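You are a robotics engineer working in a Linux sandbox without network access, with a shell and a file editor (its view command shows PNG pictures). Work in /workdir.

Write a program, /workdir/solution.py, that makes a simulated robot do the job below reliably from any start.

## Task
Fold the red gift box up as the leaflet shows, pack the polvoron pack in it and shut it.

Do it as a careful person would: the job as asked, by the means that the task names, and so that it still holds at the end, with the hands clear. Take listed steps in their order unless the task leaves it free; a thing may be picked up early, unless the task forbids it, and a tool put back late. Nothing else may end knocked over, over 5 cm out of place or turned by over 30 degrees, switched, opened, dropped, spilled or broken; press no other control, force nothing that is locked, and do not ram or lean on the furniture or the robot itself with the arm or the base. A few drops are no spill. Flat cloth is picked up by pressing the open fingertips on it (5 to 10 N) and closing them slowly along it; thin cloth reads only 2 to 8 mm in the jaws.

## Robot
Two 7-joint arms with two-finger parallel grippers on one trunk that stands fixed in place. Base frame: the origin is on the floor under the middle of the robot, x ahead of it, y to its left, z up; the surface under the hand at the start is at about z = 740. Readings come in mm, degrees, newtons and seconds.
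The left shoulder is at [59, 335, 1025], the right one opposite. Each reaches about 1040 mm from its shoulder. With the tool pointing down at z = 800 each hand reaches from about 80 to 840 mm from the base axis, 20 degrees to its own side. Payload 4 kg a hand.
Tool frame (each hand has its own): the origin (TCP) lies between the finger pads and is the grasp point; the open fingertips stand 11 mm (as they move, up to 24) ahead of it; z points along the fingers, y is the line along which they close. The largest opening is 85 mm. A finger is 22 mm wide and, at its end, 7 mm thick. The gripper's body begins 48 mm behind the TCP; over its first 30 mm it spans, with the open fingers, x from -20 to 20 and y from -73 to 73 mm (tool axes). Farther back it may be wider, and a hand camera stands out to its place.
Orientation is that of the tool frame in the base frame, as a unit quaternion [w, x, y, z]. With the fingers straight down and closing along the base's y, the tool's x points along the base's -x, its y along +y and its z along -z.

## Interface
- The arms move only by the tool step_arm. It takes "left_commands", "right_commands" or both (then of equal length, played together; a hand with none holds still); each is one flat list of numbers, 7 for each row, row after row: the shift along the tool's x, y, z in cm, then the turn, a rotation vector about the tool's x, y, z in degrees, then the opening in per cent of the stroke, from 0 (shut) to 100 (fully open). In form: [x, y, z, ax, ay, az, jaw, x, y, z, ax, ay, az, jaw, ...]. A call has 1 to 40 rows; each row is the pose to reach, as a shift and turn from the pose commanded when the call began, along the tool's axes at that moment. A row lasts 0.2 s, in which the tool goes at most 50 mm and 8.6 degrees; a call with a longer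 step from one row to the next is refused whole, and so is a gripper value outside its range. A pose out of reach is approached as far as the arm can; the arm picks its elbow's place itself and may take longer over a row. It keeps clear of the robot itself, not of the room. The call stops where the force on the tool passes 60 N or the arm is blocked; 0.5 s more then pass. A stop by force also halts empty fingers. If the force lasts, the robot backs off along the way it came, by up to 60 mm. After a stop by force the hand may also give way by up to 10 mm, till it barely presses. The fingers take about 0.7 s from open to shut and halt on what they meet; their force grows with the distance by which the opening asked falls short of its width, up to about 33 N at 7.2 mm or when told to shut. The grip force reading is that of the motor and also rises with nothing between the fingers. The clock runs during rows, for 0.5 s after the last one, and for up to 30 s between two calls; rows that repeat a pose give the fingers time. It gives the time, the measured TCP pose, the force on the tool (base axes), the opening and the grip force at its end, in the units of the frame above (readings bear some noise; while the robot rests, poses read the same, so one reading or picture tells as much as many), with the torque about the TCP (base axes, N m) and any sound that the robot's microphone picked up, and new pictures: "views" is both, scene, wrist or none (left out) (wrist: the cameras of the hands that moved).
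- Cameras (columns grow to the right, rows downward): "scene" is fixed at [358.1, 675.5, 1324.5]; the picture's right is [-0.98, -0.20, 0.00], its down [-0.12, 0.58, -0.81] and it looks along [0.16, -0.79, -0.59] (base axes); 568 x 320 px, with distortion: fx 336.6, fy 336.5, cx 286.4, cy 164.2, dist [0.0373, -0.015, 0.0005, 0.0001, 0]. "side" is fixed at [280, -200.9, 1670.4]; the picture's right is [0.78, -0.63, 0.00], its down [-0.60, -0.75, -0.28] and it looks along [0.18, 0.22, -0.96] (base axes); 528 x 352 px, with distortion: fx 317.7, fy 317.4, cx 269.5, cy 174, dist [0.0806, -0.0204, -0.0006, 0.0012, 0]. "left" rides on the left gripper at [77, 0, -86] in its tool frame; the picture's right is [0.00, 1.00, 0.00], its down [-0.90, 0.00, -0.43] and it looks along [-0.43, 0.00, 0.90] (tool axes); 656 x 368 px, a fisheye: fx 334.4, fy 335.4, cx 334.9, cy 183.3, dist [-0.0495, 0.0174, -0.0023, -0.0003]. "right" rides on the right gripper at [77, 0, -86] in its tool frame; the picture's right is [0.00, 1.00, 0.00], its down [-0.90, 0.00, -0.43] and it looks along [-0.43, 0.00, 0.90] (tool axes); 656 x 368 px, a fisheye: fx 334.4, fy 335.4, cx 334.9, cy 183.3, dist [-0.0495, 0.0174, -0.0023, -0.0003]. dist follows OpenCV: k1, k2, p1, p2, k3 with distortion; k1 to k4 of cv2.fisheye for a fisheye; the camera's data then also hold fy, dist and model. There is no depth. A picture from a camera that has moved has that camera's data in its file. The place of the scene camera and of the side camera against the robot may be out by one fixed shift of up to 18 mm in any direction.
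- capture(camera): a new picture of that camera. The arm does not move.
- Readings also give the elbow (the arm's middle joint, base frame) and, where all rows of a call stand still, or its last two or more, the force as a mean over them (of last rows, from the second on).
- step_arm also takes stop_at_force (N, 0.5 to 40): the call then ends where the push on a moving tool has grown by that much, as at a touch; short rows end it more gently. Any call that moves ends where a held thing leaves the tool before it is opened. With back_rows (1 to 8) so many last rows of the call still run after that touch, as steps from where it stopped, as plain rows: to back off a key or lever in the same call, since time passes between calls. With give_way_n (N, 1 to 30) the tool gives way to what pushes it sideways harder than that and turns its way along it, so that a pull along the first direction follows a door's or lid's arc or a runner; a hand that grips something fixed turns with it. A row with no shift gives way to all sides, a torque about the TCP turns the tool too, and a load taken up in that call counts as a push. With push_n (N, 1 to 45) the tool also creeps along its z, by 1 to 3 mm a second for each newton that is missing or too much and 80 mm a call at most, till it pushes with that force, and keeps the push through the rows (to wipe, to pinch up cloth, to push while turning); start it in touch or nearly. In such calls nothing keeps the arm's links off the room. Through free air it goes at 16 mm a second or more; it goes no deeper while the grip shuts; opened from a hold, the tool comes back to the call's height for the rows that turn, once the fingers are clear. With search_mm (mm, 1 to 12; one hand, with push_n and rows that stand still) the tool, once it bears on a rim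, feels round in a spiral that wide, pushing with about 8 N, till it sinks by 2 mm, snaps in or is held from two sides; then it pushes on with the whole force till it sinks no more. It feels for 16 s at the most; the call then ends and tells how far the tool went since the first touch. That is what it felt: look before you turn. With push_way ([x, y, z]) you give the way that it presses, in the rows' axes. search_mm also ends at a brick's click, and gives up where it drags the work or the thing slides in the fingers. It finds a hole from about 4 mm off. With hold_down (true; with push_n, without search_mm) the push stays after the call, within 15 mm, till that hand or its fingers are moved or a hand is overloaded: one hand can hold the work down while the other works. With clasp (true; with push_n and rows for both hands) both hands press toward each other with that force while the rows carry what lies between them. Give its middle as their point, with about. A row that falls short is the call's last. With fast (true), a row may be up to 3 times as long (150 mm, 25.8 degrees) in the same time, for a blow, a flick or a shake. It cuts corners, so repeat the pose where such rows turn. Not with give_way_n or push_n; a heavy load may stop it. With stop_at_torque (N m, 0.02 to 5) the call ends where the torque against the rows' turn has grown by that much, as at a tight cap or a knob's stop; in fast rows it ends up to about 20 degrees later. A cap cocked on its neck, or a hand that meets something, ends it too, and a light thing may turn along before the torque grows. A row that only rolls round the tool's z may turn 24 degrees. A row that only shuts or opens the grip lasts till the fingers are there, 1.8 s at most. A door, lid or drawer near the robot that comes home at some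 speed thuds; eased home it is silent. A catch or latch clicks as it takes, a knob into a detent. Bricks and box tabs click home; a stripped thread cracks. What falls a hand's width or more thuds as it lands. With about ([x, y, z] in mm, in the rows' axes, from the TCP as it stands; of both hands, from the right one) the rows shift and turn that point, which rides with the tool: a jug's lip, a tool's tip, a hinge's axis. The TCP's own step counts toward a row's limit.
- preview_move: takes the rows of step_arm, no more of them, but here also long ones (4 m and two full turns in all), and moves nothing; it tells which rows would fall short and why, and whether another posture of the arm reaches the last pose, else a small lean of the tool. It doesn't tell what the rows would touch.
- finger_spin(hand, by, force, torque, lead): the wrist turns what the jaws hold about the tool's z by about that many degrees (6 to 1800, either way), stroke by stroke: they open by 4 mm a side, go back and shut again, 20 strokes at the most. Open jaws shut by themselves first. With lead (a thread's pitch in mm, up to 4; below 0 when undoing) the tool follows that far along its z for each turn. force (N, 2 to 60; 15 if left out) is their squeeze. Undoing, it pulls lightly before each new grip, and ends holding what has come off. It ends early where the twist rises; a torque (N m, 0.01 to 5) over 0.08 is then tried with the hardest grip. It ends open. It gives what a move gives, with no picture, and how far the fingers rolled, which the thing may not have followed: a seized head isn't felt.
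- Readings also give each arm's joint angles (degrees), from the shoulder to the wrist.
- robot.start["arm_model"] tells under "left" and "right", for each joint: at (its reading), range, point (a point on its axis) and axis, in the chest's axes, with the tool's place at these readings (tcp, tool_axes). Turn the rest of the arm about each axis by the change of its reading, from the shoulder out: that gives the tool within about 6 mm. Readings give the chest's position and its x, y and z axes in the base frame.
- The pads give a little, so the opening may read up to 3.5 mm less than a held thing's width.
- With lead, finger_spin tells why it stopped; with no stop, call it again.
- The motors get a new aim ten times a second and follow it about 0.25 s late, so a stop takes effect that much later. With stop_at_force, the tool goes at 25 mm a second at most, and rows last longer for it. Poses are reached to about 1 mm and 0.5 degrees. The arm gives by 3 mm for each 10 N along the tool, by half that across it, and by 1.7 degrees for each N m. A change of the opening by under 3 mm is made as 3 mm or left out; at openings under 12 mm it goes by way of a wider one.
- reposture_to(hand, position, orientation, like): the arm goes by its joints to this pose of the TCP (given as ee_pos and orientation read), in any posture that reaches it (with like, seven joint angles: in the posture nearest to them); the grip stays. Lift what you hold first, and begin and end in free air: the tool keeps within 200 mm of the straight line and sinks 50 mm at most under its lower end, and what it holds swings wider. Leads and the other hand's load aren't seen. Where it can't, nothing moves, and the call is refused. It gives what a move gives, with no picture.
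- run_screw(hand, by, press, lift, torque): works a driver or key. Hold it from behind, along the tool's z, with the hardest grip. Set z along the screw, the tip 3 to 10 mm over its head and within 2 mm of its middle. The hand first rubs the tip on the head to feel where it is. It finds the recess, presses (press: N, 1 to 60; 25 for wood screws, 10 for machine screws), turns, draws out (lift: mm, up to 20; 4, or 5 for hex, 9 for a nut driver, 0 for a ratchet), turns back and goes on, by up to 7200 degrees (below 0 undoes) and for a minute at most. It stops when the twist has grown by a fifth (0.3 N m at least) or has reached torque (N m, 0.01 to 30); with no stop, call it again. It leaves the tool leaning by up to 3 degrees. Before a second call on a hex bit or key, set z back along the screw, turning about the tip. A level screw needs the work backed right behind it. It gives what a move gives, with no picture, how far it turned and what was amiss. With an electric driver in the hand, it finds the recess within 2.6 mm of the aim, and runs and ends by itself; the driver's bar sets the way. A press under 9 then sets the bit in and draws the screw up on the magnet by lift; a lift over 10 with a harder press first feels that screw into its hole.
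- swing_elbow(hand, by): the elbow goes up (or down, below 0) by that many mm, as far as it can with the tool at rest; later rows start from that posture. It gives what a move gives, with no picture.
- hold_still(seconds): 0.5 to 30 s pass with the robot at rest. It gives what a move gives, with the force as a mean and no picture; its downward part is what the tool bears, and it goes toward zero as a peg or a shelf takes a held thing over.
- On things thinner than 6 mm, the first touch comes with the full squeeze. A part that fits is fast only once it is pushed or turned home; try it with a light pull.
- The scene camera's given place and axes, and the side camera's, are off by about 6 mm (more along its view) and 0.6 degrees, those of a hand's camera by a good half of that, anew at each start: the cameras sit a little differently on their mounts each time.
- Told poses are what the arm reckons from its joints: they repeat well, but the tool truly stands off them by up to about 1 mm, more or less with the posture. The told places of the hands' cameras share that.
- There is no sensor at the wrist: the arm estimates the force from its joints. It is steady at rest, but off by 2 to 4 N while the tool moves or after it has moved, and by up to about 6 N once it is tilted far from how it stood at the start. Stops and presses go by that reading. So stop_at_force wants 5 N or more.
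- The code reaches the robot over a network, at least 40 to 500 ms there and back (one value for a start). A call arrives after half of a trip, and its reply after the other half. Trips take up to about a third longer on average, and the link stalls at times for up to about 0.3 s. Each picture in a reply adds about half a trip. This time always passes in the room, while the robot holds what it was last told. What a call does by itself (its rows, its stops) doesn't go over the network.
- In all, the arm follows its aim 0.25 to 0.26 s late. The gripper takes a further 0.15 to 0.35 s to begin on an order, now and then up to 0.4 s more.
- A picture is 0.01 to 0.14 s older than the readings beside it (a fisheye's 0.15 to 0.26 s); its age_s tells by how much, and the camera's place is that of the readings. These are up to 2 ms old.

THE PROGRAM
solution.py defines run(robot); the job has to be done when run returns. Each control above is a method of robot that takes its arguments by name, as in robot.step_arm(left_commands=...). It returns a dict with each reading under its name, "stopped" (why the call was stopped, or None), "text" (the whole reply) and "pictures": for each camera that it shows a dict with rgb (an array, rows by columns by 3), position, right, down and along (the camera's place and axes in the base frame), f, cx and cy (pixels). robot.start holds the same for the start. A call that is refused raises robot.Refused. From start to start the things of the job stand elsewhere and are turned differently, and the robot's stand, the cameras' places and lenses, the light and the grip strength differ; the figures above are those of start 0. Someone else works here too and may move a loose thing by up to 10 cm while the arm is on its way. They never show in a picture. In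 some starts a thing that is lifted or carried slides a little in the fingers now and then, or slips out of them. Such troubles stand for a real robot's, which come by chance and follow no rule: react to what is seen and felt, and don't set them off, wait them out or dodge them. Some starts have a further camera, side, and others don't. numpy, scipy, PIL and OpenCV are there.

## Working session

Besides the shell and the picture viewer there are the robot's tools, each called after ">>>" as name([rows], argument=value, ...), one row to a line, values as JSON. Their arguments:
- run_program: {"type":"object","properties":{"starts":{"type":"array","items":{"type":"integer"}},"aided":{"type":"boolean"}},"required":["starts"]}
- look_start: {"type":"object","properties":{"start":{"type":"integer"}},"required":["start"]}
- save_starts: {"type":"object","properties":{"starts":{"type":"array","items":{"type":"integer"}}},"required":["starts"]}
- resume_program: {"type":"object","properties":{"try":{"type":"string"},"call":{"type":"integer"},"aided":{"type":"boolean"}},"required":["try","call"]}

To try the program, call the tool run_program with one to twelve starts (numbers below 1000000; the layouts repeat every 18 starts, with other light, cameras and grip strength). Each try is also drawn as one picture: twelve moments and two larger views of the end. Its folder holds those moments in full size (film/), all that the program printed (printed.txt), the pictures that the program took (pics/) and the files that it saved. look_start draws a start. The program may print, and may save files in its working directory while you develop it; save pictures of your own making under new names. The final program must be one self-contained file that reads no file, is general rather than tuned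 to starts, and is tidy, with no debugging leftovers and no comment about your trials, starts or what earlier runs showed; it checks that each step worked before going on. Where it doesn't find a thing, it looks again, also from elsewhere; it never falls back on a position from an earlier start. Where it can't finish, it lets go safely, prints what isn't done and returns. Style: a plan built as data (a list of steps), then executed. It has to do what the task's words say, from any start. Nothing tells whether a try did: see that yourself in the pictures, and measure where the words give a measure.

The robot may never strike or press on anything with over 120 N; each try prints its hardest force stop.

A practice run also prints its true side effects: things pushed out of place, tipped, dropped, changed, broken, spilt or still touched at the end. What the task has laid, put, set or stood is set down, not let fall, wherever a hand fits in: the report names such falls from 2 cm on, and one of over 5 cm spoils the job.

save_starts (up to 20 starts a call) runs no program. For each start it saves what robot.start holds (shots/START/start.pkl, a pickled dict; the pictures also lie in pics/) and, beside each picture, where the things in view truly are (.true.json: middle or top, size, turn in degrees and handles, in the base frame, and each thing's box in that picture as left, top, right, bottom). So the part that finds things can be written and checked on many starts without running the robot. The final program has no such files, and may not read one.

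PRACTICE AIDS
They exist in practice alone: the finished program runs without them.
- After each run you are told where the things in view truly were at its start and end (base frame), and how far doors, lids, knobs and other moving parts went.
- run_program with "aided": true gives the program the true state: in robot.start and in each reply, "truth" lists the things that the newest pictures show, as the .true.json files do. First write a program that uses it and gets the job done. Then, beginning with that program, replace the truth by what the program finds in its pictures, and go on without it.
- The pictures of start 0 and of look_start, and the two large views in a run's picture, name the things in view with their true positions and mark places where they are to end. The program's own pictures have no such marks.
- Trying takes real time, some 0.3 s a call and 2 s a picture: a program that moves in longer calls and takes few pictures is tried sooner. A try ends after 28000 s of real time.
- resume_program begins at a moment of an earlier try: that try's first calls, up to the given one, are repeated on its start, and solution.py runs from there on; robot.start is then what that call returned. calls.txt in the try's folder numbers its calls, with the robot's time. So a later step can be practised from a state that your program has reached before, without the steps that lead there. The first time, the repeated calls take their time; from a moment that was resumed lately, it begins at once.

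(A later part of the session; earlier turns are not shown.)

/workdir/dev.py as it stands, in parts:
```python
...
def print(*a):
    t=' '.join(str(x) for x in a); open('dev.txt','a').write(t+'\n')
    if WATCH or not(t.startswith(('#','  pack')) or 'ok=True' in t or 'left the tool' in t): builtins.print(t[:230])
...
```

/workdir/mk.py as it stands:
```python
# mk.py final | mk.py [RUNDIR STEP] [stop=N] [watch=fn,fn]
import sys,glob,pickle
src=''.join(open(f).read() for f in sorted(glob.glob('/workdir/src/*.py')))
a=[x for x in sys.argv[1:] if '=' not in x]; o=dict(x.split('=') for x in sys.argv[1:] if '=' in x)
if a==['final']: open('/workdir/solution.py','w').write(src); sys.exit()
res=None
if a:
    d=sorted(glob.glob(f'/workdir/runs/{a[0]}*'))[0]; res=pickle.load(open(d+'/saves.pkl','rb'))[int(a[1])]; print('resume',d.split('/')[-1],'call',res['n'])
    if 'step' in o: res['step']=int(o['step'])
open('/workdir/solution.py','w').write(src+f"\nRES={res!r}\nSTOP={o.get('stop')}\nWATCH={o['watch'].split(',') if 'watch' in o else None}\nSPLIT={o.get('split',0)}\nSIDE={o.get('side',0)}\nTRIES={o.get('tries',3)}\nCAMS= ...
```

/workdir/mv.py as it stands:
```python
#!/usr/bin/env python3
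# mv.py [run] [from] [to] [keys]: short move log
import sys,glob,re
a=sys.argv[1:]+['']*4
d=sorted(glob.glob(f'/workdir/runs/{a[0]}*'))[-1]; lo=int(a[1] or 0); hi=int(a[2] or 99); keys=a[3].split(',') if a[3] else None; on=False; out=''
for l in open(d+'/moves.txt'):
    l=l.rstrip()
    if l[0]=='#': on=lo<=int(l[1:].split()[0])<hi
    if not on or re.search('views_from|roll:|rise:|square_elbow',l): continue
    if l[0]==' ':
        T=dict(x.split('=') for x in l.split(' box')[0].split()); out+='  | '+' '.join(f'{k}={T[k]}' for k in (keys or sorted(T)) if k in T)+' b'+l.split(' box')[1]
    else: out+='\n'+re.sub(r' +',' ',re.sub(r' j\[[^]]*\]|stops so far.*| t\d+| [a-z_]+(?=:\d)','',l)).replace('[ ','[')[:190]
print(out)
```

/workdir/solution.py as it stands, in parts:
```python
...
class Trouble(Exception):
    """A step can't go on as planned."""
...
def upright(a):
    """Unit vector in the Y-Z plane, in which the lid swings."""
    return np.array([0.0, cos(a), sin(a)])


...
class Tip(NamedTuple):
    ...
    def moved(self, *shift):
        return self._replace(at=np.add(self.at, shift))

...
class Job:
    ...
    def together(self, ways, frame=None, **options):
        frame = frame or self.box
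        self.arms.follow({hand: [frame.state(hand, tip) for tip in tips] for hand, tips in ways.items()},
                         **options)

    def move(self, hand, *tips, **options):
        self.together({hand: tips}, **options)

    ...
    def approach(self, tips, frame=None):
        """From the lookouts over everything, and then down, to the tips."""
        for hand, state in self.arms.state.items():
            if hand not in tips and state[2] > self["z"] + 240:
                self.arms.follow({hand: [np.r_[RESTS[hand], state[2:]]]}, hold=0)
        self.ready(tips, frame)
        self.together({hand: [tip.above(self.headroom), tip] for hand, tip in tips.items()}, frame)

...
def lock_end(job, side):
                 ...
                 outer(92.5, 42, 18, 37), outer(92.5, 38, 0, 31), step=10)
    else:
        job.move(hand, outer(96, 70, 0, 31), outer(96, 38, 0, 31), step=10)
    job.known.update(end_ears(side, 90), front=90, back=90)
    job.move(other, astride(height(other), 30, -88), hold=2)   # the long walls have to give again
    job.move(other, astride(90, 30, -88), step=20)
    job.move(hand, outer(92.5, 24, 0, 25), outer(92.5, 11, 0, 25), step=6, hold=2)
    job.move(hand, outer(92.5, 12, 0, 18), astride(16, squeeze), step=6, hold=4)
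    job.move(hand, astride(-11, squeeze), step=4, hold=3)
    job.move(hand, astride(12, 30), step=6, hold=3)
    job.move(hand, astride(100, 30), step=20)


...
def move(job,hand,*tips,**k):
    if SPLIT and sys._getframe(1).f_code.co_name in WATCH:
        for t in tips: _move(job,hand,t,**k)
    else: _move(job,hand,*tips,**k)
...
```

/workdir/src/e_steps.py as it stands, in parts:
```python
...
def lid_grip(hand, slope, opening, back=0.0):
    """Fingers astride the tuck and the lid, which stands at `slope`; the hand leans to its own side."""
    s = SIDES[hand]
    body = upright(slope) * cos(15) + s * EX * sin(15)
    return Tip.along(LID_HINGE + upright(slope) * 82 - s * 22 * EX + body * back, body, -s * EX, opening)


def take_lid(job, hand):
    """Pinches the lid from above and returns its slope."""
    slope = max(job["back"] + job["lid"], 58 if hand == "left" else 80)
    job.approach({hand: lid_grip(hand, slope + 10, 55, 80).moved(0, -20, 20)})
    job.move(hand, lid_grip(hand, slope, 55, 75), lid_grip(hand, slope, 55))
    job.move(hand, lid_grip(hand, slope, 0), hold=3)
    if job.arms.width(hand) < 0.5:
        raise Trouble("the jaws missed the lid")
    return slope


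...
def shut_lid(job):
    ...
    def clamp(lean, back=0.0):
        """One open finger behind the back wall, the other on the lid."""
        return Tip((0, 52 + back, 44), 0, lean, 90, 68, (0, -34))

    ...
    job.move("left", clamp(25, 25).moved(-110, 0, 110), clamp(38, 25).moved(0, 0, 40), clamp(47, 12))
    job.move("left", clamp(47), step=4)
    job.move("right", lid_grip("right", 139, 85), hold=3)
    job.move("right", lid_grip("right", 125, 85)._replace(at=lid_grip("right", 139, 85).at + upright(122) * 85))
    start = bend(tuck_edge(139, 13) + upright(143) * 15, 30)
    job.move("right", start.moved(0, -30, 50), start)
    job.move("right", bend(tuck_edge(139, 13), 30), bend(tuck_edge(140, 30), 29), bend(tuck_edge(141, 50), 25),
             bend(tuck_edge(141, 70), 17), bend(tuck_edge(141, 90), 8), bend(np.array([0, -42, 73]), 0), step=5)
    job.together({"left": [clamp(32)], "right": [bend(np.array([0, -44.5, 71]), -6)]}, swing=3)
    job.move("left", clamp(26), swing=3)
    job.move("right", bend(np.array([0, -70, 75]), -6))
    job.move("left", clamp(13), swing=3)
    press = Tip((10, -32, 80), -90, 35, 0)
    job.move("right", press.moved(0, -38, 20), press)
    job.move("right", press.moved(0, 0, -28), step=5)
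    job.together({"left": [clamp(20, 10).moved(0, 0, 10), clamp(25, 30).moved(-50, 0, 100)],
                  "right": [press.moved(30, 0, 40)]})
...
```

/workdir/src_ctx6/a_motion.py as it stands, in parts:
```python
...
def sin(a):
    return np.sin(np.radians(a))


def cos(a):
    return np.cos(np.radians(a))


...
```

>>> resume_program(try="053_start21", call=258, aided=true)

```text
start 21: the program ran to its end; ended at 688 s after 95 calls; force stops 0; side effects: none; picture: runs/054_start21/film.png
truly, at the start (base frame, mm): red gift box middle [441.0, 284.0, 741.0], turned -96.0 degrees; polvoron pack middle [433.0, -95.0, 753.0], turned -91.0 degrees; red gift box inside top [445.0, 284.0, 742.0], turned -96.0 degrees; red gift box left inner wall middle [459.0, 456.0, 741.0], turned to -0.0 degrees (shut 90.0, open 0.0); red gift box left wall top middle [457.0, 429.0, 741.0], turned to -0.0 degrees (shut 90.0, open 0.0); red gift box left back ear middle [528.0, 386.0, 741.0], turned to 0.0 degrees (shut 90.0, open 0.0); red gift box left outer wall middle [454.0, 401.0, 741.0], turned to -0.0 degrees (shut 90.0, open 0.0); red gift box left lid wing middle [606.0, 369.0, 741.0], turned to 0.0 degrees (shut 90.0, open 0.0); red gift box right inner wall middle [423.0, 113.0, 741.0], turned to -0.0 degrees (shut 90.0, open 0.0); red gift box left front ear middle [378.0, 402.0, 741.0], turned to -0.0 degrees (shut 90.0, open 0.0); red gift box right wall top middle [426.0, 140.0, 741.0], turned to -0.0 degrees (shut 90.0, open 0.0); red gift box right outer wall middle [429.0, 168.0, 741.0], turned to -0.0 degrees (shut 90.0, open 0.0); red gift box right front ear middle [355.0, 183.0, 741.0], turned to -0.0 degrees (shut 90.0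, open 0.0); red gift box back wall middle [518.0, 276.0, 741.0], turned to -0.0 degrees (shut 90.0, open 0.0); red gift box right back ear middle [505.0, 167.0, 741.0], turned to 0.0 degrees (shut 90.0, open 0.0); red gift box lid middle [593.0, 269.0, 741.0], turned to -0.0 degrees (shut 90.0, open 0.0)
truly, at the end (base frame, mm): red gift box middle [407.0, 126.0, 741.0], turned -89.0 degrees; polvoron pack middle [450.0, -270.0, 753.0], turned -180.0 degrees; red gift box inside top [411.0, 126.0, 742.0], turned -89.0 degrees; red gift box left lid wing middle [477.0, 229.0, 839.0], turned to 0.2 degrees (shut 90.0, open 0.0); red gift box right lid wing middle [482.0, 26.0, 839.0], turned to 0.2 degrees (shut 90.0, open 0.0); red gift box tuck flap middle [509.0, 128.0, 904.0], turned to 4.2 degrees (shut 90.0, open 0.0); red gift box right wall top middle [409.0, 37.0, 793.0], turned to 94.1 degrees (shut 90.0, open 0.0); red gift box left wall top middle [405.0, 215.0, 793.0], turned to 90.1 degrees (shut 90.0, open 0.0); red gift box lid middle [479.0, 128.0, 838.0], turned to -26.8 degrees (shut 90.0, open 0.0); red gift box right outer wall middle [409.0, 35.0, 767.0], turned to 89.5 degrees (shut 90.0, open 0.0); red gift box right inner wall middle [409.0, 40.0, 767.0], turned to 85.1 degrees (shut 90.0, open 0.0); red gift box left outer wall middle [405.0, 217.0, 767.0], turned to 89.5 degrees (shut 90.0, open 0.0); red gift box left inner wall middle [405.0, 212.0, 768.0], turned to 89.1 degrees (shut 90.0, open 0.0); red gift box front wall middle [355.0, 125.0, 767.0], turned to 89.3 degrees (shut 90.0, open 0.0); red gift box back wall middle [457.0, 127.0, 767.0], turned to 90.7 degrees (shut 90.0, open 0.0)
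truly, parts that move: red gift box left inner wall turns from 90 (shut) to 0 (open) degrees: -0 at the start, -0.2 to 106.5 on the way, 89.1 at the end; red gift box left wall top turns from 90 (shut) to 0 (open) degrees: -0 at the start, -0 to 101.6 on the way, 90.1 at the end; red gift box left back ear turns from 90 (shut) to 0 (open) degrees: 0 at the start, -81.9 to 167.5 on the way, 89.4 at the end; red gift box left outer wall turns from 90 (shut) to 0 (open) degrees: -0 at the start, -0.4 to 90.5 on the way, 89.5 at the end; red gift box left lid wing turns from 90 (shut) to 0 (open) degrees: 0 at the start, 0 to 0.3 on the way, 0.2 at the end; red gift box right inner wall turns from 90 (shut) to 0 (open) degrees: -0 at the start, -0.1 to 105.8 on the way, 85.1 at the end; red gift box left front ear turns from 90 (shut) to 0 (open) degrees: -0 at the start, -73 to 165.5 on the way, 89.4 at the end; red gift box right wall top turns from 90 (shut) to 0 (open) degrees: -0 at the start, -0 to 100.5 on the way, 94.1 at the end
#13 raise and lock the right end n258 t0
  look n306 ok=True sh0.92/0.97 box 405,128,-89 err [ 0.1 -0.8 -0.1] RO=91(90) RT=88(95) RI=90(85)
#14 raise and lock the left end n306 t621
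  look n353 ok=True sh0.93/0.97 box 407,125,-88 err [-0.  -0.7  0.6] LO=89(90) LT=88(90) LI=90(89) RT=88(94)
DONE 686.8
```

```bash
cd /workdir && ./mv.py 054 13 14 RO,RT,RI,fr,ba | cut -c1-130 | tail -11;  ./mv.py 054 14 15 LO,LT,LI,fr,ba | cut -c1-130 | tail -11
```

```text
280:1111 R[85.6 0.2 56.6] F[3 -1 4] w0.0 g29  | RO=90 RT=55 RI=13 fr=92 b 405 128 -89 0
282:1112 R[84.7 0.2 54.7] F[5 -2 19] w0.0 g26  | RO=90 RT=72 RI=18 fr=92 b 405 128 -89 0
284:1113 R[134.9 -0.2 60.8] F[-2 -2 -2] w44.4 g0  | RO=55 RT=38 RI=7 fr=92 b 405 128 -89 0
286:1114 R[76.4 0. 40.4] F[1 -1 2] w30.3 g0  | RO=90 RT=70 RI=51 fr=92 ba=92 b 405 128 -89 0
288:1119 L[-88.5 0.7 6.3] F[2 1 2] w30.0 g0  | RO=89 RT=76 RI=48 fr=88 ba=92 b 405 128 -89 0
290:1120 L[-88.4 0.6 90.1] F[1 1 0] w30.0 g0  | RO=89 RT=77 RI=47 fr=88 ba=92 b 405 128 -89 0
292:1121 R[79.7 0. 11.2] F[0 -1 1] w25.5 g1  | RO=89 RT=100 RI=54 fr=88 ba=91 b 405 127 -89 0
294:1122 R[88.6 0.2 16. ] F[-1 -1 -1] w6.3 g15  | RO=90 RT=74 RI=106 fr=87 ba=91 b 405 128 -89 0
296:1123 R[85.7 2.8 1.8] F[3 -2 23] w6.3 g15 heard: click  | RO=90 RT=96 RI=85 fr=88 ba=91 b 407 130 -89 1
298:1124 R[88.6 -0. 12.3] F[1 -1 0] w30.3 g0  | RO=90 RT=95 RI=85 fr=88 ba=91 b 405 129 -89 0
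300:1125 R[88.3 -0.4 100.3] F[0 0 0] w30.3 g0  | RO=90 RT=95 RI=85 ba=91 b 405 129 -89 0
327:1111 L[-85.1 0.7 56.5] F[0 3 9] w0.0 g25  | LO=90 LT=52 LI=29 ba=91 b 406 128 -89 0
329:1112 L[-85.4 1.1 52.1] F[-1 -1 25] w0.0 g29  | LO=89 LT=100 LI=20 ba=91 b 406 128 -89 0
331:1113 L[-134.8 0.3 60.6] F[3 0 4] w44.1 g0  | LO=50 LT=53 LI=20 ba=91 b 406 129 -89 0
333:1114 L[-77.8 0.4 38.2] F[2 1 1] w30.3 g1  | LO=89 LT=90 LI=32 ba=91 b 406 129 -89 0
335:1119 R[88.3 0.2 16.9] F[1 0 -1] w30.3 g0  | LO=89 LT=90 LI=32 ba=91 b 406 129 -89 0
337:1120 R[87.9 -0.2 90.1] F[0 -1 0] w30.3 g0  | LO=89 LT=90 LI=32 ba=91 b 406 129 -89 0
339:1121 L[-80.7 -0.1 11.1] F[2 2 4] w24.3 g1  | LO=90 LT=102 LI=54 fr=88 ba=91 b 407 129 -89 0
341:1122 L[-88.9 -0.1 15.4] F[2 1 1] w6.3 g12  | LO=90 LT=74 LI=106 fr=88 b 407 128 -89 0
343:1123 L[-87.6 1.5 1.2] F[0 -2 30] w6.3 g13 heard: click  | LO=90 LT=91 LI=89 fr=89 ba=91 b 407 128 -89 0
345:1124 L[-88.2 -0.3 11.7] F[0 2 -1] w30.0 g0  | LO=90 LT=90 LI=89 fr=89 b 407 126 -89 0
347:1125 L[-88.5 -0.4 100.3] F[2 3 -2] w30.0 g0  | LO=90 LT=90 LI=89 b 407 126 -89 0
```

```bash
cd /workdir && python3 mk.py 053_start21 13 stop=15 watch=lock_end tries=3 && sed -i 's/job.move(hand, astride(-11, squeeze), step=4, hold=3)/job.move(hand, astride(-11 if job.attempt else (14 if s>0 else 7), squeeze), step=4, hold=3)/' solution.py && grep -c "if job.attempt else (14" solution.py
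```

```text
resume 053_start21 call 258
1
```

>>> resume_program(try="053_start21", call=258, aided=true)

```text
start 21: the program ran to its end; ended at 758 s after 156 calls; force stops 0; side effects: none; picture: runs/055_start21/film.png
truly, at the start (base frame, mm): red gift box middle [441.0, 284.0, 741.0], turned -96.0 degrees; polvoron pack middle [433.0, -95.0, 753.0], turned -91.0 degrees; red gift box inside top [445.0, 284.0, 742.0], turned -96.0 degrees; red gift box left inner wall middle [459.0, 456.0, 741.0], turned to -0.0 degrees (shut 90.0, open 0.0); red gift box left wall top middle [457.0, 429.0, 741.0], turned to -0.0 degrees (shut 90.0, open 0.0); red gift box left back ear middle [528.0, 386.0, 741.0], turned to 0.0 degrees (shut 90.0, open 0.0); red gift box left outer wall middle [454.0, 401.0, 741.0], turned to -0.0 degrees (shut 90.0, open 0.0); red gift box left lid wing middle [606.0, 369.0, 741.0], turned to 0.0 degrees (shut 90.0, open 0.0); red gift box right inner wall middle [423.0, 113.0, 741.0], turned to -0.0 degrees (shut 90.0, open 0.0); red gift box left front ear middle [378.0, 402.0, 741.0], turned to -0.0 degrees (shut 90.0, open 0.0); red gift box right wall top middle [426.0, 140.0, 741.0], turned to -0.0 degrees (shut 90.0, open 0.0); red gift box right outer wall middle [429.0, 168.0, 741.0], turned to -0.0 degrees (shut 90.0, open 0.0); red gift box right front ear middle [355.0, 183.0, 741.0], turned to -0.0 degrees (shut 90.0, open 0.0); red gift box back wall middle [518.0, 276.0, 741.0], turned to -0.0 degrees (shut 90.0, open 0.0); red gift box right back ear middle [505.0, 167.0, 741.0], turned to 0.0 degrees (shut 90.0, open 0.0); red gift box lid middle [593.0, 269.0, 741.0], turned to -0.0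 degrees (shut 90.0, open 0.0)
truly, at the end (base frame, mm): red gift box middle [407.0, 128.0, 741.0], turned -89.0 degrees; polvoron pack middle [450.0, -270.0, 753.0], turned -180.0 degrees; red gift box inside top [411.0, 128.0, 742.0], turned -89.0 degrees; red gift box left lid wing middle [477.0, 232.0, 839.0], turned to 0.2 degrees (shut 90.0, open 0.0); red gift box right lid wing middle [482.0, 29.0, 839.0], turned to 0.2 degrees (shut 90.0, open 0.0); red gift box tuck flap middle [509.0, 131.0, 904.0], turned to 4.2 degrees (shut 90.0, open 0.0); red gift box right wall top middle [409.0, 40.0, 793.0], turned to 89.1 degrees (shut 90.0, open 0.0); red gift box left wall top middle [405.0, 217.0, 793.0], turned to 90.0 degrees (shut 90.0, open 0.0); red gift box lid middle [479.0, 130.0, 838.0], turned to -26.5 degrees (shut 90.0, open 0.0); red gift box right outer wall middle [409.0, 37.0, 767.0], turned to 89.5 degrees (shut 90.0, open 0.0); red gift box right inner wall middle [409.0, 42.0, 768.0], turned to 90.1 degrees (shut 90.0, open 0.0); red gift box left outer wall middle [405.0, 219.0, 767.0], turned to 89.5 degrees (shut 90.0, open 0.0); red gift box left inner wall middle [405.0, 214.0, 768.0], turned to 89.2 degrees (shut 90.0, open 0.0); red gift box front wall middle [356.0, 127.0, 767.0], turned to 89.8 degrees (shut 90.0, open 0.0); red gift box back wall middle [458.0, 130.0, 767.0], turned to 90.8 degrees (shut 90.0, open 0.0)
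truly, parts that move: red gift box left inner wall turns from 90 (shut) to 0 (open) degrees: -0 at the start, -0 to 105.4 on the way, 89.2 at the end; red gift box left wall top turns from 90 (shut) to 0 (open) degrees: -0 at the start, -0 to 102.9 on the way, 90 at the end; red gift box left back ear turns from 90 (shut) to 0 (open) degrees: 0 at the start, 0 to 90.5 on the way, 89.4 at the end; red gift box left outer wall turns from 90 (shut) to 0 (open) degrees: -0 at the start, -0.1 to 90.5 on the way, 89.5 at the end; red gift box left lid wing turns from 90 (shut) to 0 (open) degrees: 0 at the start, 0 to 0.2 on the way, 0.2 at the end; red gift box right inner wall turns from 90 (shut) to 0 (open) degrees: -0 at the start, -0 to 106.2 on the way, 90.1 at the end; red gift box left front ear turns from 90 (shut) to 0 (open) degrees: -0 at the start, -0 to 90.4 on the way, 89.4 at the end; red gift box right wall top turns from 90 (shut) to 0 (open) degrees: -0 at the start, -0 to 100.5 on the way, 89.1 at the end
#13 raise and lock the right end n258 t0
  look n306 ok=True sh0.89/0.97 box 404,127,-89 err [ 0.1 -0.1 -0.1] RO=91(90) RT=88(78) RI=90(102)
  retry 1 n 306 raise and lock the right end
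  look n337 ok=True sh0.95/0.97 box 404,130,-89 err [ 0.4 -1.  -0.1] RO=91(90) RT=88(90) RI=90(89)
#14 raise and lock the left end n337 t658
  look n383 ok=True sh0.95/0.97 box 407,130,-89 err [-0.2 -0.6  0.3] LO=90(90) LT=90(80) LI=90(99)
  retry 1 n 383 raise and lock the left end
  look n414 ok=True sh0.93/0.97 box 407,128,-88 err [ 0.1 -0.3  0.8] LO=89(90) LT=91(90) LI=90(89)
DONE 757.1
```

```bash
cd /workdir && ./mv.py 055 13 14 RO,RT,RI,fr | cut -c1-120 | tail -n +17;  ./mv.py 055 14 15 LO,LT,LI,fr | cut -c1-120 | tail -n +17
```

```text
288:1119 L[-87.6 -0.4 5.9] F[1 3 0] w30.0 g0  | RO=89 RT=77 RI=47 fr=88 b 405 128 -89 0
290:1120 L[-88.2 -0.2 90.2] F[2 1 0] w30.0 g0  | RO=89 RT=78 RI=46 fr=88 b 405 128 -89 0
292:1121 R[79.9 0.4 10.9] F[1 -1 1] w25.5 g0  | RO=89 RT=100 RI=54 fr=88 b 405 127 -89 0
294:1122 R[88.4 -0.3 15.8] F[0 -1 -2] w6.3 g13  | RO=90 RT=74 RI=106 fr=88 b 404 128 -89 0
296:1123 R[88.5 -0.3 13.5] F[0 -1 -2] w6.3 g13  | RO=90 RT=74 RI=106 fr=88 b 404 128 -89 0
298:1124 R[88.2 -0.3 12. ] F[0 -1 -1] w29.7 g0  | RO=90 RT=78 RI=102 fr=88 b 404 127 -89 0
300:1125 R[88.3 -0.6 100.1] F[0 -1 0] w29.7 g0  | RO=90 RT=78 RI=102 b 404 127 -89 0
308:633 L[-89.2 -0.7 69.4] F[1 4 1] w36.0 g0 R[88.2 -0. 79.9] F[1 -1 1] w0.0 g30
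309:1096 L[-89.6 -0. 16.8] F[2 3 0] w36.0 g0  | RO=90 RT=78 RI=102 b 404 127 -89 0
311:1097 L[-88.4 -0.3 17.4] F[1 3 0] w2.1 g30  | RO=90 RT=78 RI=101 b 404 127 -89 0
313:1100 L[-87.6 0.3 15.7] F[2 -2 29] w2.1 g30  | RO=90 RT=79 RI=100 b 404 127 -89 0
315:1101 L[-87.6 0.6 15.1] F[2 -2 22] w2.1 g30  | RO=90 RT=79 RI=100 b 404 127 -89 0
317:1117 R[80.7 -1.1 37.8] F[0 0 0] w30.9 g0  | RO=90 RT=79 RI=100 fr=90 b 404 127 -89 0
319:1119 L[-88.2 -0. 14.8] F[2 2 0] w30.0 g0  | RO=90 RT=79 RI=100 b 404 127 -89 0
321:1120 L[-87.7 -0.2 90.4] F[2 1 0] w30.0 g0  | RO=90 RT=79 RI=100 fr=90 b 404 127 -89 0
323:1121 R[79.7 -0.1 10.9] F[0 -1 0] w24.0 g0  | RO=90 RT=79 RI=100 fr=90 b 404 127 -89 0
325:1122 R[88.7 -0. 15.3] F[0 -1 -1] w6.3 g14  | RO=90 RT=80 RI=101 fr=90 b 404 127 -89 0
327:1123 R[85.8 1.8 1.6] F[2 -2 23] w6.3 g14 heard: click  | RO=90 RT=92 RI=89 fr=90 b 405 129 -89 0
329:1124 R[88.5 -0.2 12. ] F[1 -1 0] w30.3 g0  | RO=90 RT=90 RI=89 fr=90 b 404 131 -89 0
331:1125 R[88.9 0. 99.9] F[1 -2 0] w30.3 g0  | RO=90 RT=90 RI=89 b 404 131 -89 0
365:1119 R[88.4 0.1 16.8] F[1 0 -1] w30.3 g0  | LO=90 LT=90 LI=32 fr=90 b 405 130 -89 0
367:1120 R[88.1 0.2 90.7] F[0 0 1] w30.3 g0  | LO=90 LT=90 LI=32 fr=90 b 406 130 -89 0
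369:1121 L[-79.9 -0.6 11.8] F[1 1 5] w25.2 g2  | LO=90 LT=103 LI=51 fr=90 b 406 131 -89 0
371:1122 L[-88. 0.2 15.7] F[3 2 -1] w6.3 g19  | LO=90 LT=75 LI=105 fr=90 b 407 130 -89 0
373:1123 L[-87.9 0.1 12.9] F[0 0 16] w6.3 g18  | LO=90 LT=76 LI=104 fr=90 b 407 130 -89 0
375:1124 L[-88.4 -0. 11.8] F[3 1 1] w30.3 g0  | LO=90 LT=80 LI=99 fr=90 b 407 131 -89 0
377:1125 L[-88.4 -0.5 100. ] F[1 0 1] w30.3 g0  | LO=90 LT=80 LI=99 b 407 131 -89 0
385:633 L[-88.3 -0.7 79.6] F[2 1 3] w0.0 g29 R[90.3 -0.5 70.3] F[0 0 0] w36.3 g0
386:1096 R[89.6 0.3 17.3] F[1 -1 0] w36.3 g0  | LO=90 LT=80 LI=99 b 407 131 -89 0
388:1097 R[88.6 -0.2 16.9] F[1 0 0] w6.3 g36  | LO=90 LT=81 LI=98 b 406 130 -89 0
390:1100 R[88.4 -0.2 16.8] F[6 -4 24] w6.3 g36  | LO=90 LT=82 LI=98 b 406 130 -89 0
392:1101 R[88.3 -0. 16.8] F[4 -4 17] w6.3 g36  | LO=90 LT=82 LI=97 b 406 130 -89 0
394:1117 L[-79.9 -0.4 37.7] F[2 2 2] w30.9 g0  | LO=90 LT=82 LI=97 b 406 130 -89 0
396:1119 R[88.1 -0. 16.7] F[0 -1 -1] w30.3 g0  | LO=90 LT=82 LI=97 b 406 130 -89 0
398:1120 R[88.3 -0. 90.8] F[0 0 -1] w30.3 g0  | LO=90 LT=82 LI=97 b 406 130 -89 0
400:1121 L[-80.1 -0. 10.7] F[3 0 1] w24.0 g0  | LO=90 LT=82 LI=97 fr=90 b 406 130 -89 0
402:1122 L[-88.1 -0.8 15.3] F[1 1 0] w6.3 g14  | LO=90 LT=83 LI=98 b 406 130 -89 0
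404:1123 L[-87.4 2. 1.2] F[2 -1 33] w6.3 g14 heard: click  | LO=90 LT=91 LI=90 fr=90 b 407 130 -89 0
406:1124 L[-88.7 0. 11.4] F[2 2 0] w30.0 g0  | LO=90 LT=90 LI=89 b 407 128 -89 0
408:1125 L[-88.1 -0.1 100.1] F[2 0 1] w30.0 g0  | LO=90 LT=90 LI=89 b 407 128 -89 0
```

```bash
cd /workdir; python3 - <<'E'
import pickle,glob,numpy as np
for d in sorted(glob.glob('runs/053_*')):
    out=[]
    for f in sorted(glob.glob(d+'/look*.pkl'))[-6:]:
        T=pickle.load(open(f,'rb'))['truth']
        if 'x' not in T: continue
        s=f"{T['x']:.0f},{T['y']:.0f},{T['yaw']:.0f}"
        if 'pack' in T and T['pack'][1]>0:
            a=np.radians(T['yaw']); dx,dy=T['pack'][0]-T['x'],T['pack'][1]-T['y']
            s+=f" [{dx*np.cos(a)+dy*np.sin(a):.0f} {-dx*np.sin(a)+dy*np.cos(a):.0f} {T['pack'][3]-T['yaw']:.0f}]"
        out.append(s)
    print(d[9:],' | '.join(out))
E
./mv.py 053_start27 15 16 | tail -6
```

```text
start18 408,126,-89 | 415,125,-88 [2 -3 -1] | 415,126,-88 [3 -1 -1] | 415,125,-88 [4 -5 0] | 415,125,-87 [4 -10 3] | 415,125,-87 [4 -10 3]
start19 405,130,-90 | 411,130,-90 [-1 -2 -1] | 414,129,-90 [-1 -3 -1] | 414,129,-90 [-1 -5 -1] | 414,132,-91 [0 -8 0] | 414,132,-91 [0 -8 0]
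start20 406,127,-90 | 411,126,-89 [3 -1 0] | 413,127,-89 [3 -1 0] | 414,127,-89 [3 -3 0] | 413,127,-90 [3 -6 2] | 413,127,-90 [3 -6 2]
start21 404,128,-89 | 405,128,-89 | 405,128,-89 | 406,128,-89 | 406,128,-89 | 407,128,-89
start22 408,131,-89 | 414,131,-89 [-1 -3 0] | 416,131,-89 [-1 -3 0] | 417,131,-89 [-1 -4 0] | 416,131,-89 [-2 -3 0] | 416,131,-89 [-2 -3 0]
start23 409,133,-89 | 415,132,-89 [-0 -1 0] | 417,133,-89 [-1 -1 0] | 419,132,-89 [-1 -3 1] | 421,134,-90 [-0 -5 2] | 421,134,-90 [-0 -5 2]
start24 406,134,-89 | 413,134,-89 [-2 -3 -1] | 414,133,-88 [-2 -3 -2] | 414,133,-89 [-2 -2 -1] | 415,135,-89 [-1 -3 -1] | 415,135,-89 [-1 -3 -1]
start25 406,126,-89 | 411,125,-88 [3 -3 0] | 412,125,-87 [3 -2 0] | 411,124,-87 [4 -7 1] | 410,124,-87 [6 -13 4] | 410,124,-87 [6 -13 4]
start26 407,128,-90 | 412,128,-90 [-0 -1 0] | 414,130,-90 [1 -1 0] | 414,130,-90 [-0 -1 0] | 415,132,-90 [1 -1 0] | 415,132,-90 [1 -1 0]
start27 408,129,-89 | 413,129,-89 [1 -3 0] | 415,129,-89 [-0 -3 0] | 415,129,-88 [3 -8 2] | 406,130,-87 [2 -13 2] | 406,130,-87 [2 -13 2]
start28 409,124,-89 | 415,123,-89 [3 -2 0] | 416,124,-88 [3 -1 0] | 416,124,-88 [4 -5 0] | 417,125,-88 [4 -11 2] | 417,125,-88 [4 -11 2]
start35 407,129,-89 | 413,129,-89 [1 -4 0] | 413,129,-89 [-0 -2 0] | 413,129,-89 [2 -7 0] | 412,130,-88 [2 -10 1] | 412,130,-88 [2 -10 1]
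294:865 R[400.3 35.3 10.9] F[1 2 2] w69.9 g0
295:868 R[400.5 35.9 11. ] F[0 1 0] w52.1 g16
296:887 R[-0.4 -0.1 25.3] F[1 1 0] w52.1 g16
297:888 R[-0.3 -0.3 13.8] F[0 1 2] w52.1 g16
298:889 R[-0.5 -0.1 13.1] F[1 0 2] w60.5 g0
299:890 R[-0. -0.4 112.3] F[-1 -1 0] w60.5 g0
```

```bash
cd /workdir && python3 mk.py 053_start27 16 watch=fold_wing,shut_lid,take_lid,press_lid
```

```text
resume 053_start27 call 306
```

>>> resume_program(try="053_start27", call=306, aided=true)

```text
start 27: the program ran to its end; ended at 981 s after 114 calls; force stops 0; side effects: none; picture: runs/056_start27/film.png
truly, at the start (base frame, mm): red gift box middle [445.0, 243.0, 741.0], turned -70.0 degrees; polvoron pack middle [469.0, -201.0, 753.0], turned -90.0 degrees; red gift box inside top [449.0, 245.0, 742.0], turned -70.0 degrees; red gift box left back ear middle [479.0, 373.0, 741.0], turned to 0.0 degrees (shut 90.0, open 0.0); red gift box left inner wall middle [386.0, 406.0, 741.0], turned to -0.0 degrees (shut 90.0, open 0.0); red gift box left wall top middle [396.0, 380.0, 741.0], turned to -0.0 degrees (shut 90.0, open 0.0); red gift box left outer wall middle [405.0, 353.0, 741.0], turned to -0.0 degrees (shut 90.0, open 0.0); red gift box left lid wing middle [556.0, 392.0, 741.0], turned to 0.0 degrees (shut 90.0, open 0.0); red gift box left front ear middle [337.0, 321.0, 741.0], turned to -0.0 degrees (shut 90.0, open 0.0); red gift box right inner wall middle [504.0, 81.0, 741.0], turned to -0.0 degrees (shut 90.0, open 0.0); red gift box back wall middle [518.0, 270.0, 741.0], turned to -0.0 degrees (shut 90.0, open 0.0); red gift box right wall top middle [495.0, 107.0, 741.0], turned to -0.0 degrees (shut 90.0, open 0.0); red gift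 box lid middle [589.0, 296.0, 741.0], turned to -0.0 degrees (shut 90.0, open 0.0); red gift box right front ear middle [412.0, 114.0, 741.0], turned to -0.0 degrees (shut 90.0, open 0.0); red gift box right outer wall middle [485.0, 133.0, 741.0], turned to -0.0 degrees (shut 90.0, open 0.0); red gift box front wall middle [373.0, 217.0, 741.0], turned to 0.0 degrees (shut 90.0, open 0.0)
truly, at the end (base frame, mm): red gift box right wall top middle [412.0, 42.0, 793.0], turned to 93.3 degrees (shut 90.0, open 0.0); red gift box left wall top middle [400.0, 219.0, 793.0], turned to 92.7 degrees (shut 90.0, open 0.0); red gift box right lid wing middle [411.0, 50.0, 772.0], turned to 94.1 degrees (shut 90.0, open 0.0); red gift box right outer wall middle [412.0, 40.0, 767.0], turned to 89.5 degrees (shut 90.0, open 0.0); red gift box right inner wall middle [412.0, 45.0, 767.0], turned to 85.9 degrees (shut 90.0, open 0.0); red gift box lid middle [406.0, 131.0, 791.0], turned to 91.4 degrees (shut 90.0, open 0.0); red gift box left lid wing middle [400.0, 211.0, 772.0], turned to 94.3 degrees (shut 90.0, open 0.0); red gift box left outer wall middle [400.0, 221.0, 767.0], turned to 89.5 degrees (shut 90.0, open 0.0); red gift box left inner wall middle [401.0, 216.0, 767.0], turned to 86.5 degrees (shut 90.0, open 0.0); red gift box back wall middle [457.0, 134.0, 767.0], turned to 91.1 degrees (shut 90.0, open 0.0); red gift box front wall middle [355.0, 127.0, 767.0], turned to 89.3 degrees (shut 90.0, open 0.0); gift box leaflet middle [849.0, 168.0, 873.0], turned -104.0 degrees
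truly, parts that move: red gift box left back ear turns from 90 (shut) to 0 (open) degrees: 0 at the start, -81.9 to 166 on the way, 89.5 at the end; red gift box left inner wall turns from 90 (shut) to 0 (open) degrees: -0 at the start, -0.1 to 106.5 on the way, 86.5 at the end; red gift box left wall top turns from 90 (shut) to 0 (open) degrees: -0 at the start, -0 to 102.9 on the way, 92.7 at the end; red gift box left outer wall turns from 90 (shut) to 0 (open) degrees: -0 at the start, -0.1 to 90.5 on the way, 89.5 at the end; red gift box left lid wing turns from 90 (shut) to 0 (open) degrees: 0 at the start, 0 to 172 on the way, 94.3 at the end; red gift box left front ear turns from 90 (shut) to 0 (open) degrees: -0 at the start, -72.3 to 167.1 on the way, 89.4 at the end; red gift box right inner wall turns from 90 (shut) to 0 (open) degrees: -0 at the start, -0.1 to 109.2 on the way, 85.9 at the end; red gift box back wall turns from 90 (shut) to 0 (open) degrees: -0 at the start, -0 to 169.5 on the way, 91.1 at the end
#16 fold the right wing in n306 t0
  look n333 ok=True sh0.90/0.99 box 413,129,-88 err [-0.5 -0.5 -0. ] li=-17(-18) LI=92(86) RW=98(94)
#17 fold the left wing in n333 t808
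  look n361 ok=True sh0.94/0.99 box 413,128,-88 err [-0.   0.1  0.3] li=-19(-18) LI=92(86) LW=99(94)
#18 tuck the lid in n361 t865
  ! 379 t904 shut_lid:1194 R[-21.8 -38.6 150.6] F[ 3  1 -1] w85.3 g0 j[ 74  32   2 113  83  30 -48] stopped in row 2 (left hand): the held thing left the tool; the commanded pose is now the  
  look n406 ok=True sh0.99/0.99 box 405,130,-86 err [-0.9 -0.9 -0.3] li=91(91) tu=96 LI=93(86)
#19 press the lid shut n406 t949
  look n420 ok=True sh0.99/0.99 box 405,130,-86 err [-0.8 -0.9 -0.3] li=91(91) LI=93(86)
DONE 979.3
```

```bash
cd /workdir && ./mv.py 056 16 20 li,tu,ba | cut -c1-170; python3 - <<'E'
import pickle,glob
tr=pickle.load(open(glob.glob('/workdir/runs/056*')[0]+'/trace.pkl','rb'))
print([(n,int(T['pack'][0]-T['x'])) for n,l,T,r,K in tr if 'pack' in T and 'x' in T])
E
```

```text
#16 fold the right wing in
307:631 L[-331.3 13.6 260.4] F[1 0 0] w0.0 g22
309:633 R[184. 79.4 146.4] F[2 5 0] w0.0 g21
311:633 L[1.7 85.8 222.8] F[2 0 -1] w55.6 g0
312:1144 L[22.5 91.9 124.5] F[1 0 1] w55.6 g0  | li=-29 tu=5 ba=90 b 413 129 -89 0
314:1145 L[22. 92.1 123.4] F[2 0 0] w2.1 g21  | li=-30 tu=1 ba=90 b 413 128 -89 0
316:1166 L[22.3 58.8 134.3] F[1 1 0] w2.1 g21  | li=-8 tu=2 ba=91 b 413 129 -89 0
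318:1167 R[114.9 79.6 116.1] F[2 4 -2] w0.0 g22  | li=-8 tu=2 ba=91 b 413 129 -89 0
320:1168 R[47.5 44.7 115.7] F[6 -1 -1] w0.0 g22  | li=-7 ba=91 b 416 130 -88 0
322:1169 R[196.7 36.7 166.2] F[2 4 -1] w0.0 g22  | li=-7 ba=91 b 414 129 -88 0
324:1170 L[21.7 59.6 134.9] F[1 -2 0] w39.9 g0  | li=-14 tu=6 ba=91 b 414 129 -88 0
326:1171 L[0.2 68.2 216.6] F[1 -1 -1] w39.9 g0  | li=-18 tu=7 ba=91 b 414 129 -88 0
#17 fold the left wing in
334:631 R[388.7 -7.1 259.6] F[1 0 1] w0.0 g21
336:633 L[-184.5 84.4 144.1] F[2 0 0] w0.0 g22
339:633 R[-1.5 31. 231.9] F[1 1 -1] w54.8 g0
340:1144 R[-21.8 65.4 133.7] F[0 3 2] w54.8 g0  | li=-20 tu=10 ba=91 b 414 129 -88 0
342:1145 R[-21.9 65. 133.8] F[-1 2 -1] w2.1 g21  | li=-12 tu=1 ba=91 b 413 128 -88 0
344:1166 R[-21.9 65. 133.9] F[-1 2 -1] w2.1 g20  | li=-12 tu=1 ba=91 b 413 128 -88 0
346:1167 L[-114.3 83.7 113.9] F[1 -1 -2] w0.0 g22  | li=-12 tu=1 ba=91 b 413 128 -88 0
348:1168 L[-47.3 49.2 116.4] F[1 -3 -1] w0.0 g22  | li=-11 ba=91 b 416 128 -88 0
350:1169 L[-197. 40.9 167.1] F[2 -1 0] w0.0 g21  | li=-11 ba=91 b 413 128 -88 0
352:1170 R[-21.5 65.3 133.5] F[1 3 0] w39.9 g0  | li=-18 tu=5 ba=91 b 413 128 -88 0
354:1171 R[0.4 79.3 214.5] F[-1 1 0] w39.9 g0  | li=-18 tu=5 ba=91 b 413 128 -88 0
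#18 tuck the lid in
363:631 L[-331. 20.3 260.6] F[0 0 -1] w0.0 g22
366:633 R[-1.2 31.1 232.6] F[1 2 0] w55.6 g0
367:1144 R[-21.9 64.9 134.3] F[1 3 2] w55.6 g0  | li=-19 tu=8 ba=91 b 414 128 -88 0
369:1145 R[-21.6 65. 133.8] F[1 2 -1] w2.1 g21  | li=-12 tu=1 ba=91 b 412 127 -88 0
371:1190 R[-21.1 -14.6 103.9] F[4 3 3] w2.1 g21  | li=51 ba=92 b 415 125 -88 0
373:1191 L[-0.5 40.5 69.2] F[2 1 -3] w68.5 g0  | li=50 ba=91 b 415 126 -88 0
375:1192 L[0.3 29.1 69.2] F[1 0 -2] w68.5 g0  | li=50 ba=91 b 415 126 -88 0
377:1193 R[-22.9 -16.2 109.1] F[7 -8 6] w85.3 g0  | li=50 tu=3 ba=89 b 419 129 -90 0
379:1194 R[-21.8 -38.6 150.6] F[3 1 -1] w85.3 g0 stopped in row 2 (left hand): the held thing left the tool; the commanded pose is now the measured one  | li=37 tu=5 ba=9
381:1194 L[0.1 29.4 69.3] F[1 0 -1] w68.5 g1 R[-21.9 -55.8 179. ] F[3 1 0] w85.3 g0  | li=37 tu=5 ba=92 b 401 127 -88 0
383:1196 R[-8.1 -90.8 143.9] F[0 3 0] w0.0 g22  | li=37 tu=5 ba=92 b 401 127 -88 0
385:1197 R[-8.1 -54. 61.4] F[1 0 -2] w0.0 g22  | li=42 tu=104 ba=92 b 415 131 -83 0
387:1199 L[-0.1 23.6 62.8] F[2 2 0] w68.5 g0 R[-8.5 -54.3 58.4] F[1 2 -1] w0.0 g22  | li=60 tu=113 ba=92 b 413 131 -84 0
389:1200 L[0.1 22.2 60.3] F[-1 1 1] w68.9 g1  | li=66 tu=113 ba=92 b 413 131 -84 0
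391:1201 R[-7.8 -79. 63.2] F[2 4 -1] w0.0 g21  | li=67 tu=104 ba=92 b 408 130 -86 0
393:1202 L[-0.5 18.5 52.7] F[0 0 -1] w67.6 g0  | li=81 tu=97 ba=92 b 406 130 -86 0
395:1204 R[10.9 -30.9 79.9] F[5 1 0] w0.0 g22  | li=82 tu=97 ba=91 b 406 130 -86 0
397:1205 R[10.3 -31.4 53.3] F[6 4 4] w0.0 g22  | li=91 tu=88 ba=91 b 406 131 -86 0
399:1206 L[-50.3 51.3 158.7] F[1 -1 -2] w67.6 g0 R[40.1 -32.3 119.6] F[1 4 -1] w0.0 g21  | li=91 tu=88 ba=91 b 406 131 -86 0
#19 press the lid shut
407:631 L[-328.7 35.9 259.7] F[1 -1 0] w0.0 g20
410:633 R[0.3 -36.2 75.1] F[1 2 1] w0.0 g22
411:1213 R[0.3 -36. 50.2] F[3 1 7] w0.0 g17  | li=91 tu=88 ba=91 b 406 131 -86 0
413:1214 R[-0.6 -36.1 74.6] F[1 2 -1] w0.0 g22  | li=91 tu=88 ba=91 b 406 131 -86 0
[(313, -3), (315, -3), (317, -3), (319, -3), (321, -3), (323, -3), (325, -3), (327, -3), (341, -3), (343, -5), (345, -5), (347, -4), (349, -4), (351, -4), (353, -4), (355, -4), (368, -5), (370, -4), (372, -5), (374, -4), (376, -4), (378, -5), (380, -8), (382, -8), (384, -9), (386, -10), (388, -10), (390, -10), (392, -10), (394, -10), (396, -10), (398, -10), (400, -10), (412, -10), (414, -10)]
```

```bash
cd /workdir && python3 - <<'E'
p='src/e_steps.py'; s=open(p).read()
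old=s[s.index("    job.approach({hand: lid_grip(hand, slope + 10, 55, 80)"):s.index("    job.move(hand, lid_grip(hand, slope, 0), hold=3)")]
new='''    bent = sin(job["tuck"]) if job["tuck"] > 25 else 0   # the jaws have to pass the tuck's edge

    def wide(slope, back=0.0):
        return lid_grip(hand, slope, 55 + 30 * bent, back).moved(*upright(slope + 90) * 22 * bent)

    job.approach({hand: wide(slope + 10, 80).moved(0, -20, 20)})
    job.move(hand, wide(slope, 75), wide(slope))
'''
s=s.replace(old,new); open(p,'w').write(s)
E
python3 mk.py 053_start27 16 watch=shut_lid,take_lid cams=side && python3 - <<'E'
p='/workdir/solution.py'; s=open(p).read()
s=s.replace('''    job.together({"left": [clamp(32)],''','''    if job.attempt==0: raise Trouble("test")
    job.together({"left": [clamp(32)],''')
open(p,'w').write(s)
E
```

```text
resume 053_start27 call 306
```

>>> resume_program(try="053_start27", call=306, aided=true)

```text
start 27: the program ran to its end; ended at 1179 s after 202 calls; force stops 0; side effects: none; picture: runs/057_start27/film.png
truly, at the start (base frame, mm): red gift box middle [445.0, 243.0, 741.0], turned -70.0 degrees; polvoron pack middle [469.0, -201.0, 753.0], turned -90.0 degrees; red gift box inside top [449.0, 245.0, 742.0], turned -70.0 degrees; red gift box left back ear middle [479.0, 373.0, 741.0], turned to 0.0 degrees (shut 90.0, open 0.0); red gift box left inner wall middle [386.0, 406.0, 741.0], turned to -0.0 degrees (shut 90.0, open 0.0); red gift box left wall top middle [396.0, 380.0, 741.0], turned to -0.0 degrees (shut 90.0, open 0.0); red gift box left outer wall middle [405.0, 353.0, 741.0], turned to -0.0 degrees (shut 90.0, open 0.0); red gift box left lid wing middle [556.0, 392.0, 741.0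], turned to 0.0 degrees (shut 90.0, open 0.0); red gift box left front ear middle [337.0, 321.0, 741.0], turned to -0.0 degrees (shut 90.0, open 0.0); red gift box right inner wall middle [504.0, 81.0, 741.0], turned to -0.0 degrees (shut 90.0, open 0.0); red gift box back wall middle [518.0, 270.0, 741.0], turned to -0.0 degrees (shut 90.0, open 0.0); red gift box right wall top middle [495.0, 107.0, 741.0], turned to -0.0 degrees (shut 90.0, open 0.0); red gift box lid middle [589.0, 296.0, 741.0], turned to -0.0 degrees (shut 90.0, open 0.0); red gift box right front ear middle [412.0, 114.0, 741.0], turned to -0.0 degrees (shut 90.0, open 0.0); red gift box right outer wall middle [485.0, 133.0, 741.0], turned to -0.0 degrees (shut 90.0, open 0.0); red gift box front wall middle [373.0, 217.0, 741.0], turned to 0.0 degrees (shut 90.0, open 0.0)
truly, at the end (base frame, mm): red gift box middle [626.0, 101.0, 741.0], turned -111.0 degrees; polvoron pack middle [610.0, 106.0, 755.0], turned -113.0 degrees; red gift box right lid wing middle [594.0, 26.0, 811.0], turned to 91.6 degrees (shut 90.0, open 0.0); red gift box tuck flap middle [581.0, 119.0, 848.0], turned to 60.6 degrees (shut 90.0, open 0.0); red gift box right wall top middle [594.0, 19.0, 793.0], turned to 93.3 degrees (shut 90.0, open 0.0); red gift box lid middle [637.0, 97.0, 825.0], turned to 49.3 degrees (shut 90.0, open 0.0); red gift box right outer wall middle [593.0, 17.0, 767.0], turned to 89.5 degrees (shut 90.0, open 0.0); red gift box left lid wing middle [654.0, 179.0, 811.0], turned to 91.3 degrees (shut 90.0, open 0.0); red gift box left wall top middle [658.0, 184.0, 793.0], turned to 92.7 degrees (shut 90.0, open 0.0); red gift box front wall middle [579.0, 120.0, 767.0], turned to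 90.7 degrees (shut 90.0, open 0.0); red gift box left outer wall middle [659.0, 186.0, 767.0], turned to 89.5 degrees (shut 90.0, open 0.0); red gift box left inner wall middle [657.0, 181.0, 767.0], turned to 86.5 degrees (shut 90.0, open 0.0); red gift box back wall middle [673.0, 83.0, 767.0], turned to 91.3 degrees (shut 90.0, open 0.0); gift box leaflet middle [849.0, 168.0, 873.0], turned -104.0 degrees
truly, parts that move: red gift box left back ear turns from 90 (shut) to 0 (open) degrees: 0 at the start, 0 to 0 on the way, 0 at the end; red gift box left inner wall turns from 90 (shut) to 0 (open) degrees: -0 at the start, -0 to 86.5 on the way, 86.5 at the end; red gift box left wall top turns from 90 (shut) to 0 (open) degrees: -0 at the start, -0 to 93 on the way, 92.7 at the end; red gift box left outer wall turns from 90 (shut) to 0 (open) degrees: -0 at the start, -0 to 89.5 on the way, 89.5 at the end; red gift box left lid wing turns from 90 (shut) to 0 (open) degrees: 0 at the start, 0 to 172 on the way, 91.3 at the end; red gift box left front ear turns from 90 (shut) to 0 (open) degrees: -0 at the start, -0 to -0 on the way, -0 at the end; red gift box right inner wall turns from 90 (shut) to 0 (open) degrees: -0 at the start, -0 to 85.8 on the way, 85.8 at the end; red gift box back wall turns from 90 (shut) to 0 (open) degrees: -0 at the start, -0 to 91.5 on the way, 91.3 at the end
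ar as the arm can: row 1 (row 1: joint 6 at its end (1 is at the shoulder); short by 11.
  ! 416 t965 withdraw:691 L[-19.5  88.  185.3] F[-21   7 -28] w82.3 g0 j[  5  63 -27  42   3 116  60]  left hand out of reach, approached as far as the arm can: row 1 (row 1: joint 6 at its end (1 is at the shoulder); short by 10.
  ! 417 t966 withdraw:691 L[-19.3  87.8 184.9] F[-22   8 -28] w82.3 g0 j[  5  63 -27  42   3 116  60]  left hand out of reach, approached as far as the arm can: row 1 (row 1: joint 6 at its end (1 is at the shoulder); short by 10.
  ! 418 t968 withdraw:691 L[-19.5  87.8 185.1] F[-22   8 -28] w82.3 g0 j[  5  63 -28  42   3 116  60]  left hand out of reach, approached as far as the arm can: row 1 (row 1: joint 6 at its end (1 is at the shoulder); short by 11.
  ! 419 t969 withdraw:691 L[-19.4  90.3 186. ] F[ 0  3 -1] w83.2 g0 j[  5  63 -26  42   2 116  61] stopped in row 2 (left hand): the arm was blocked (hand on the other arm); the commanded p left hand out of reach, approached as fa
  ! 422 t976 rise:604 L[-19.6  88.6 201.8] F[ 0 -1 -3] w85.3 g0 j[  6  62 -26  40   2 118  60] R[  5.7  80.2 223.6] F[ 0  2 -3] w19.9 g0 j[ 19  48 -41  57  11  74  42]  left hand out of reach, approached as far as the arm can: row
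  ! 423 t977 rise:604 L[-19.8  89.7 206.9] F[ 0 -2 -2] w85.3 g0 j[  5  62 -29  40   3 118  59] R[  5.8  80.1 227.9] F[ 0  2 -3] w19.9 g0 j[ 19  48 -41  57  11  74  42]  left hand out of reach, approached as far as the arm can: row
  ! 424 t978 rise:604 L[-20.1  89.5 210.2] F[ 1  1 -4] w85.3 g0 j[  5  61 -29  41   3 117  58]  left hand out of reach, approached as far as the arm can: row 1 (row 1: joint 6 at its end (1 is at the shoulder); short by 17.0 mm an
  look n429 ok=True sh0.97/0.99 box 425,134,-79 err [-0.6 -0.3  0.1] fr=92(90) li=26(25) tu=62(61) LI=93(86)
  retry 2 n 429 tuck the lid in
  look n443 ok=True sh0.98/0.99 box 477,134,-86 err [0.5 0.5 0.3] LI=93(86)
  look n458 ok=True sh0.97/0.99 box 529,132,-91 err [ 0.5 -0.2  0.1] LI=93(86)
  look n473 ok=True sh0.97/0.98 box 564,126,-97 err [ 0.9 -0.1  0.2] ba=94(91) LI=93(86)
  look n488 ok=True sh0.98/0.97 box 595,117,-101 err [ 0.5 -0.5 -0.2] fr=87(91) ba=94(91) LI=92(86)
  look n503 ok=True sh0.97/0.98 box 627,101,-111 err [ 1.2  0.  -0.2] fr=87(91) ba=94(91) LI=93(86)
Trouble while trying to tuck the lid in: the box doesn't follow the hands
  look n508 ok=True sh0.94/0.99 box 626,102,-111 err [ 0.1  1.  -0.1] fr=87(91) li=48(49) tu=64(61) LI=93(86)
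NOT DONE tuck the lid in
```

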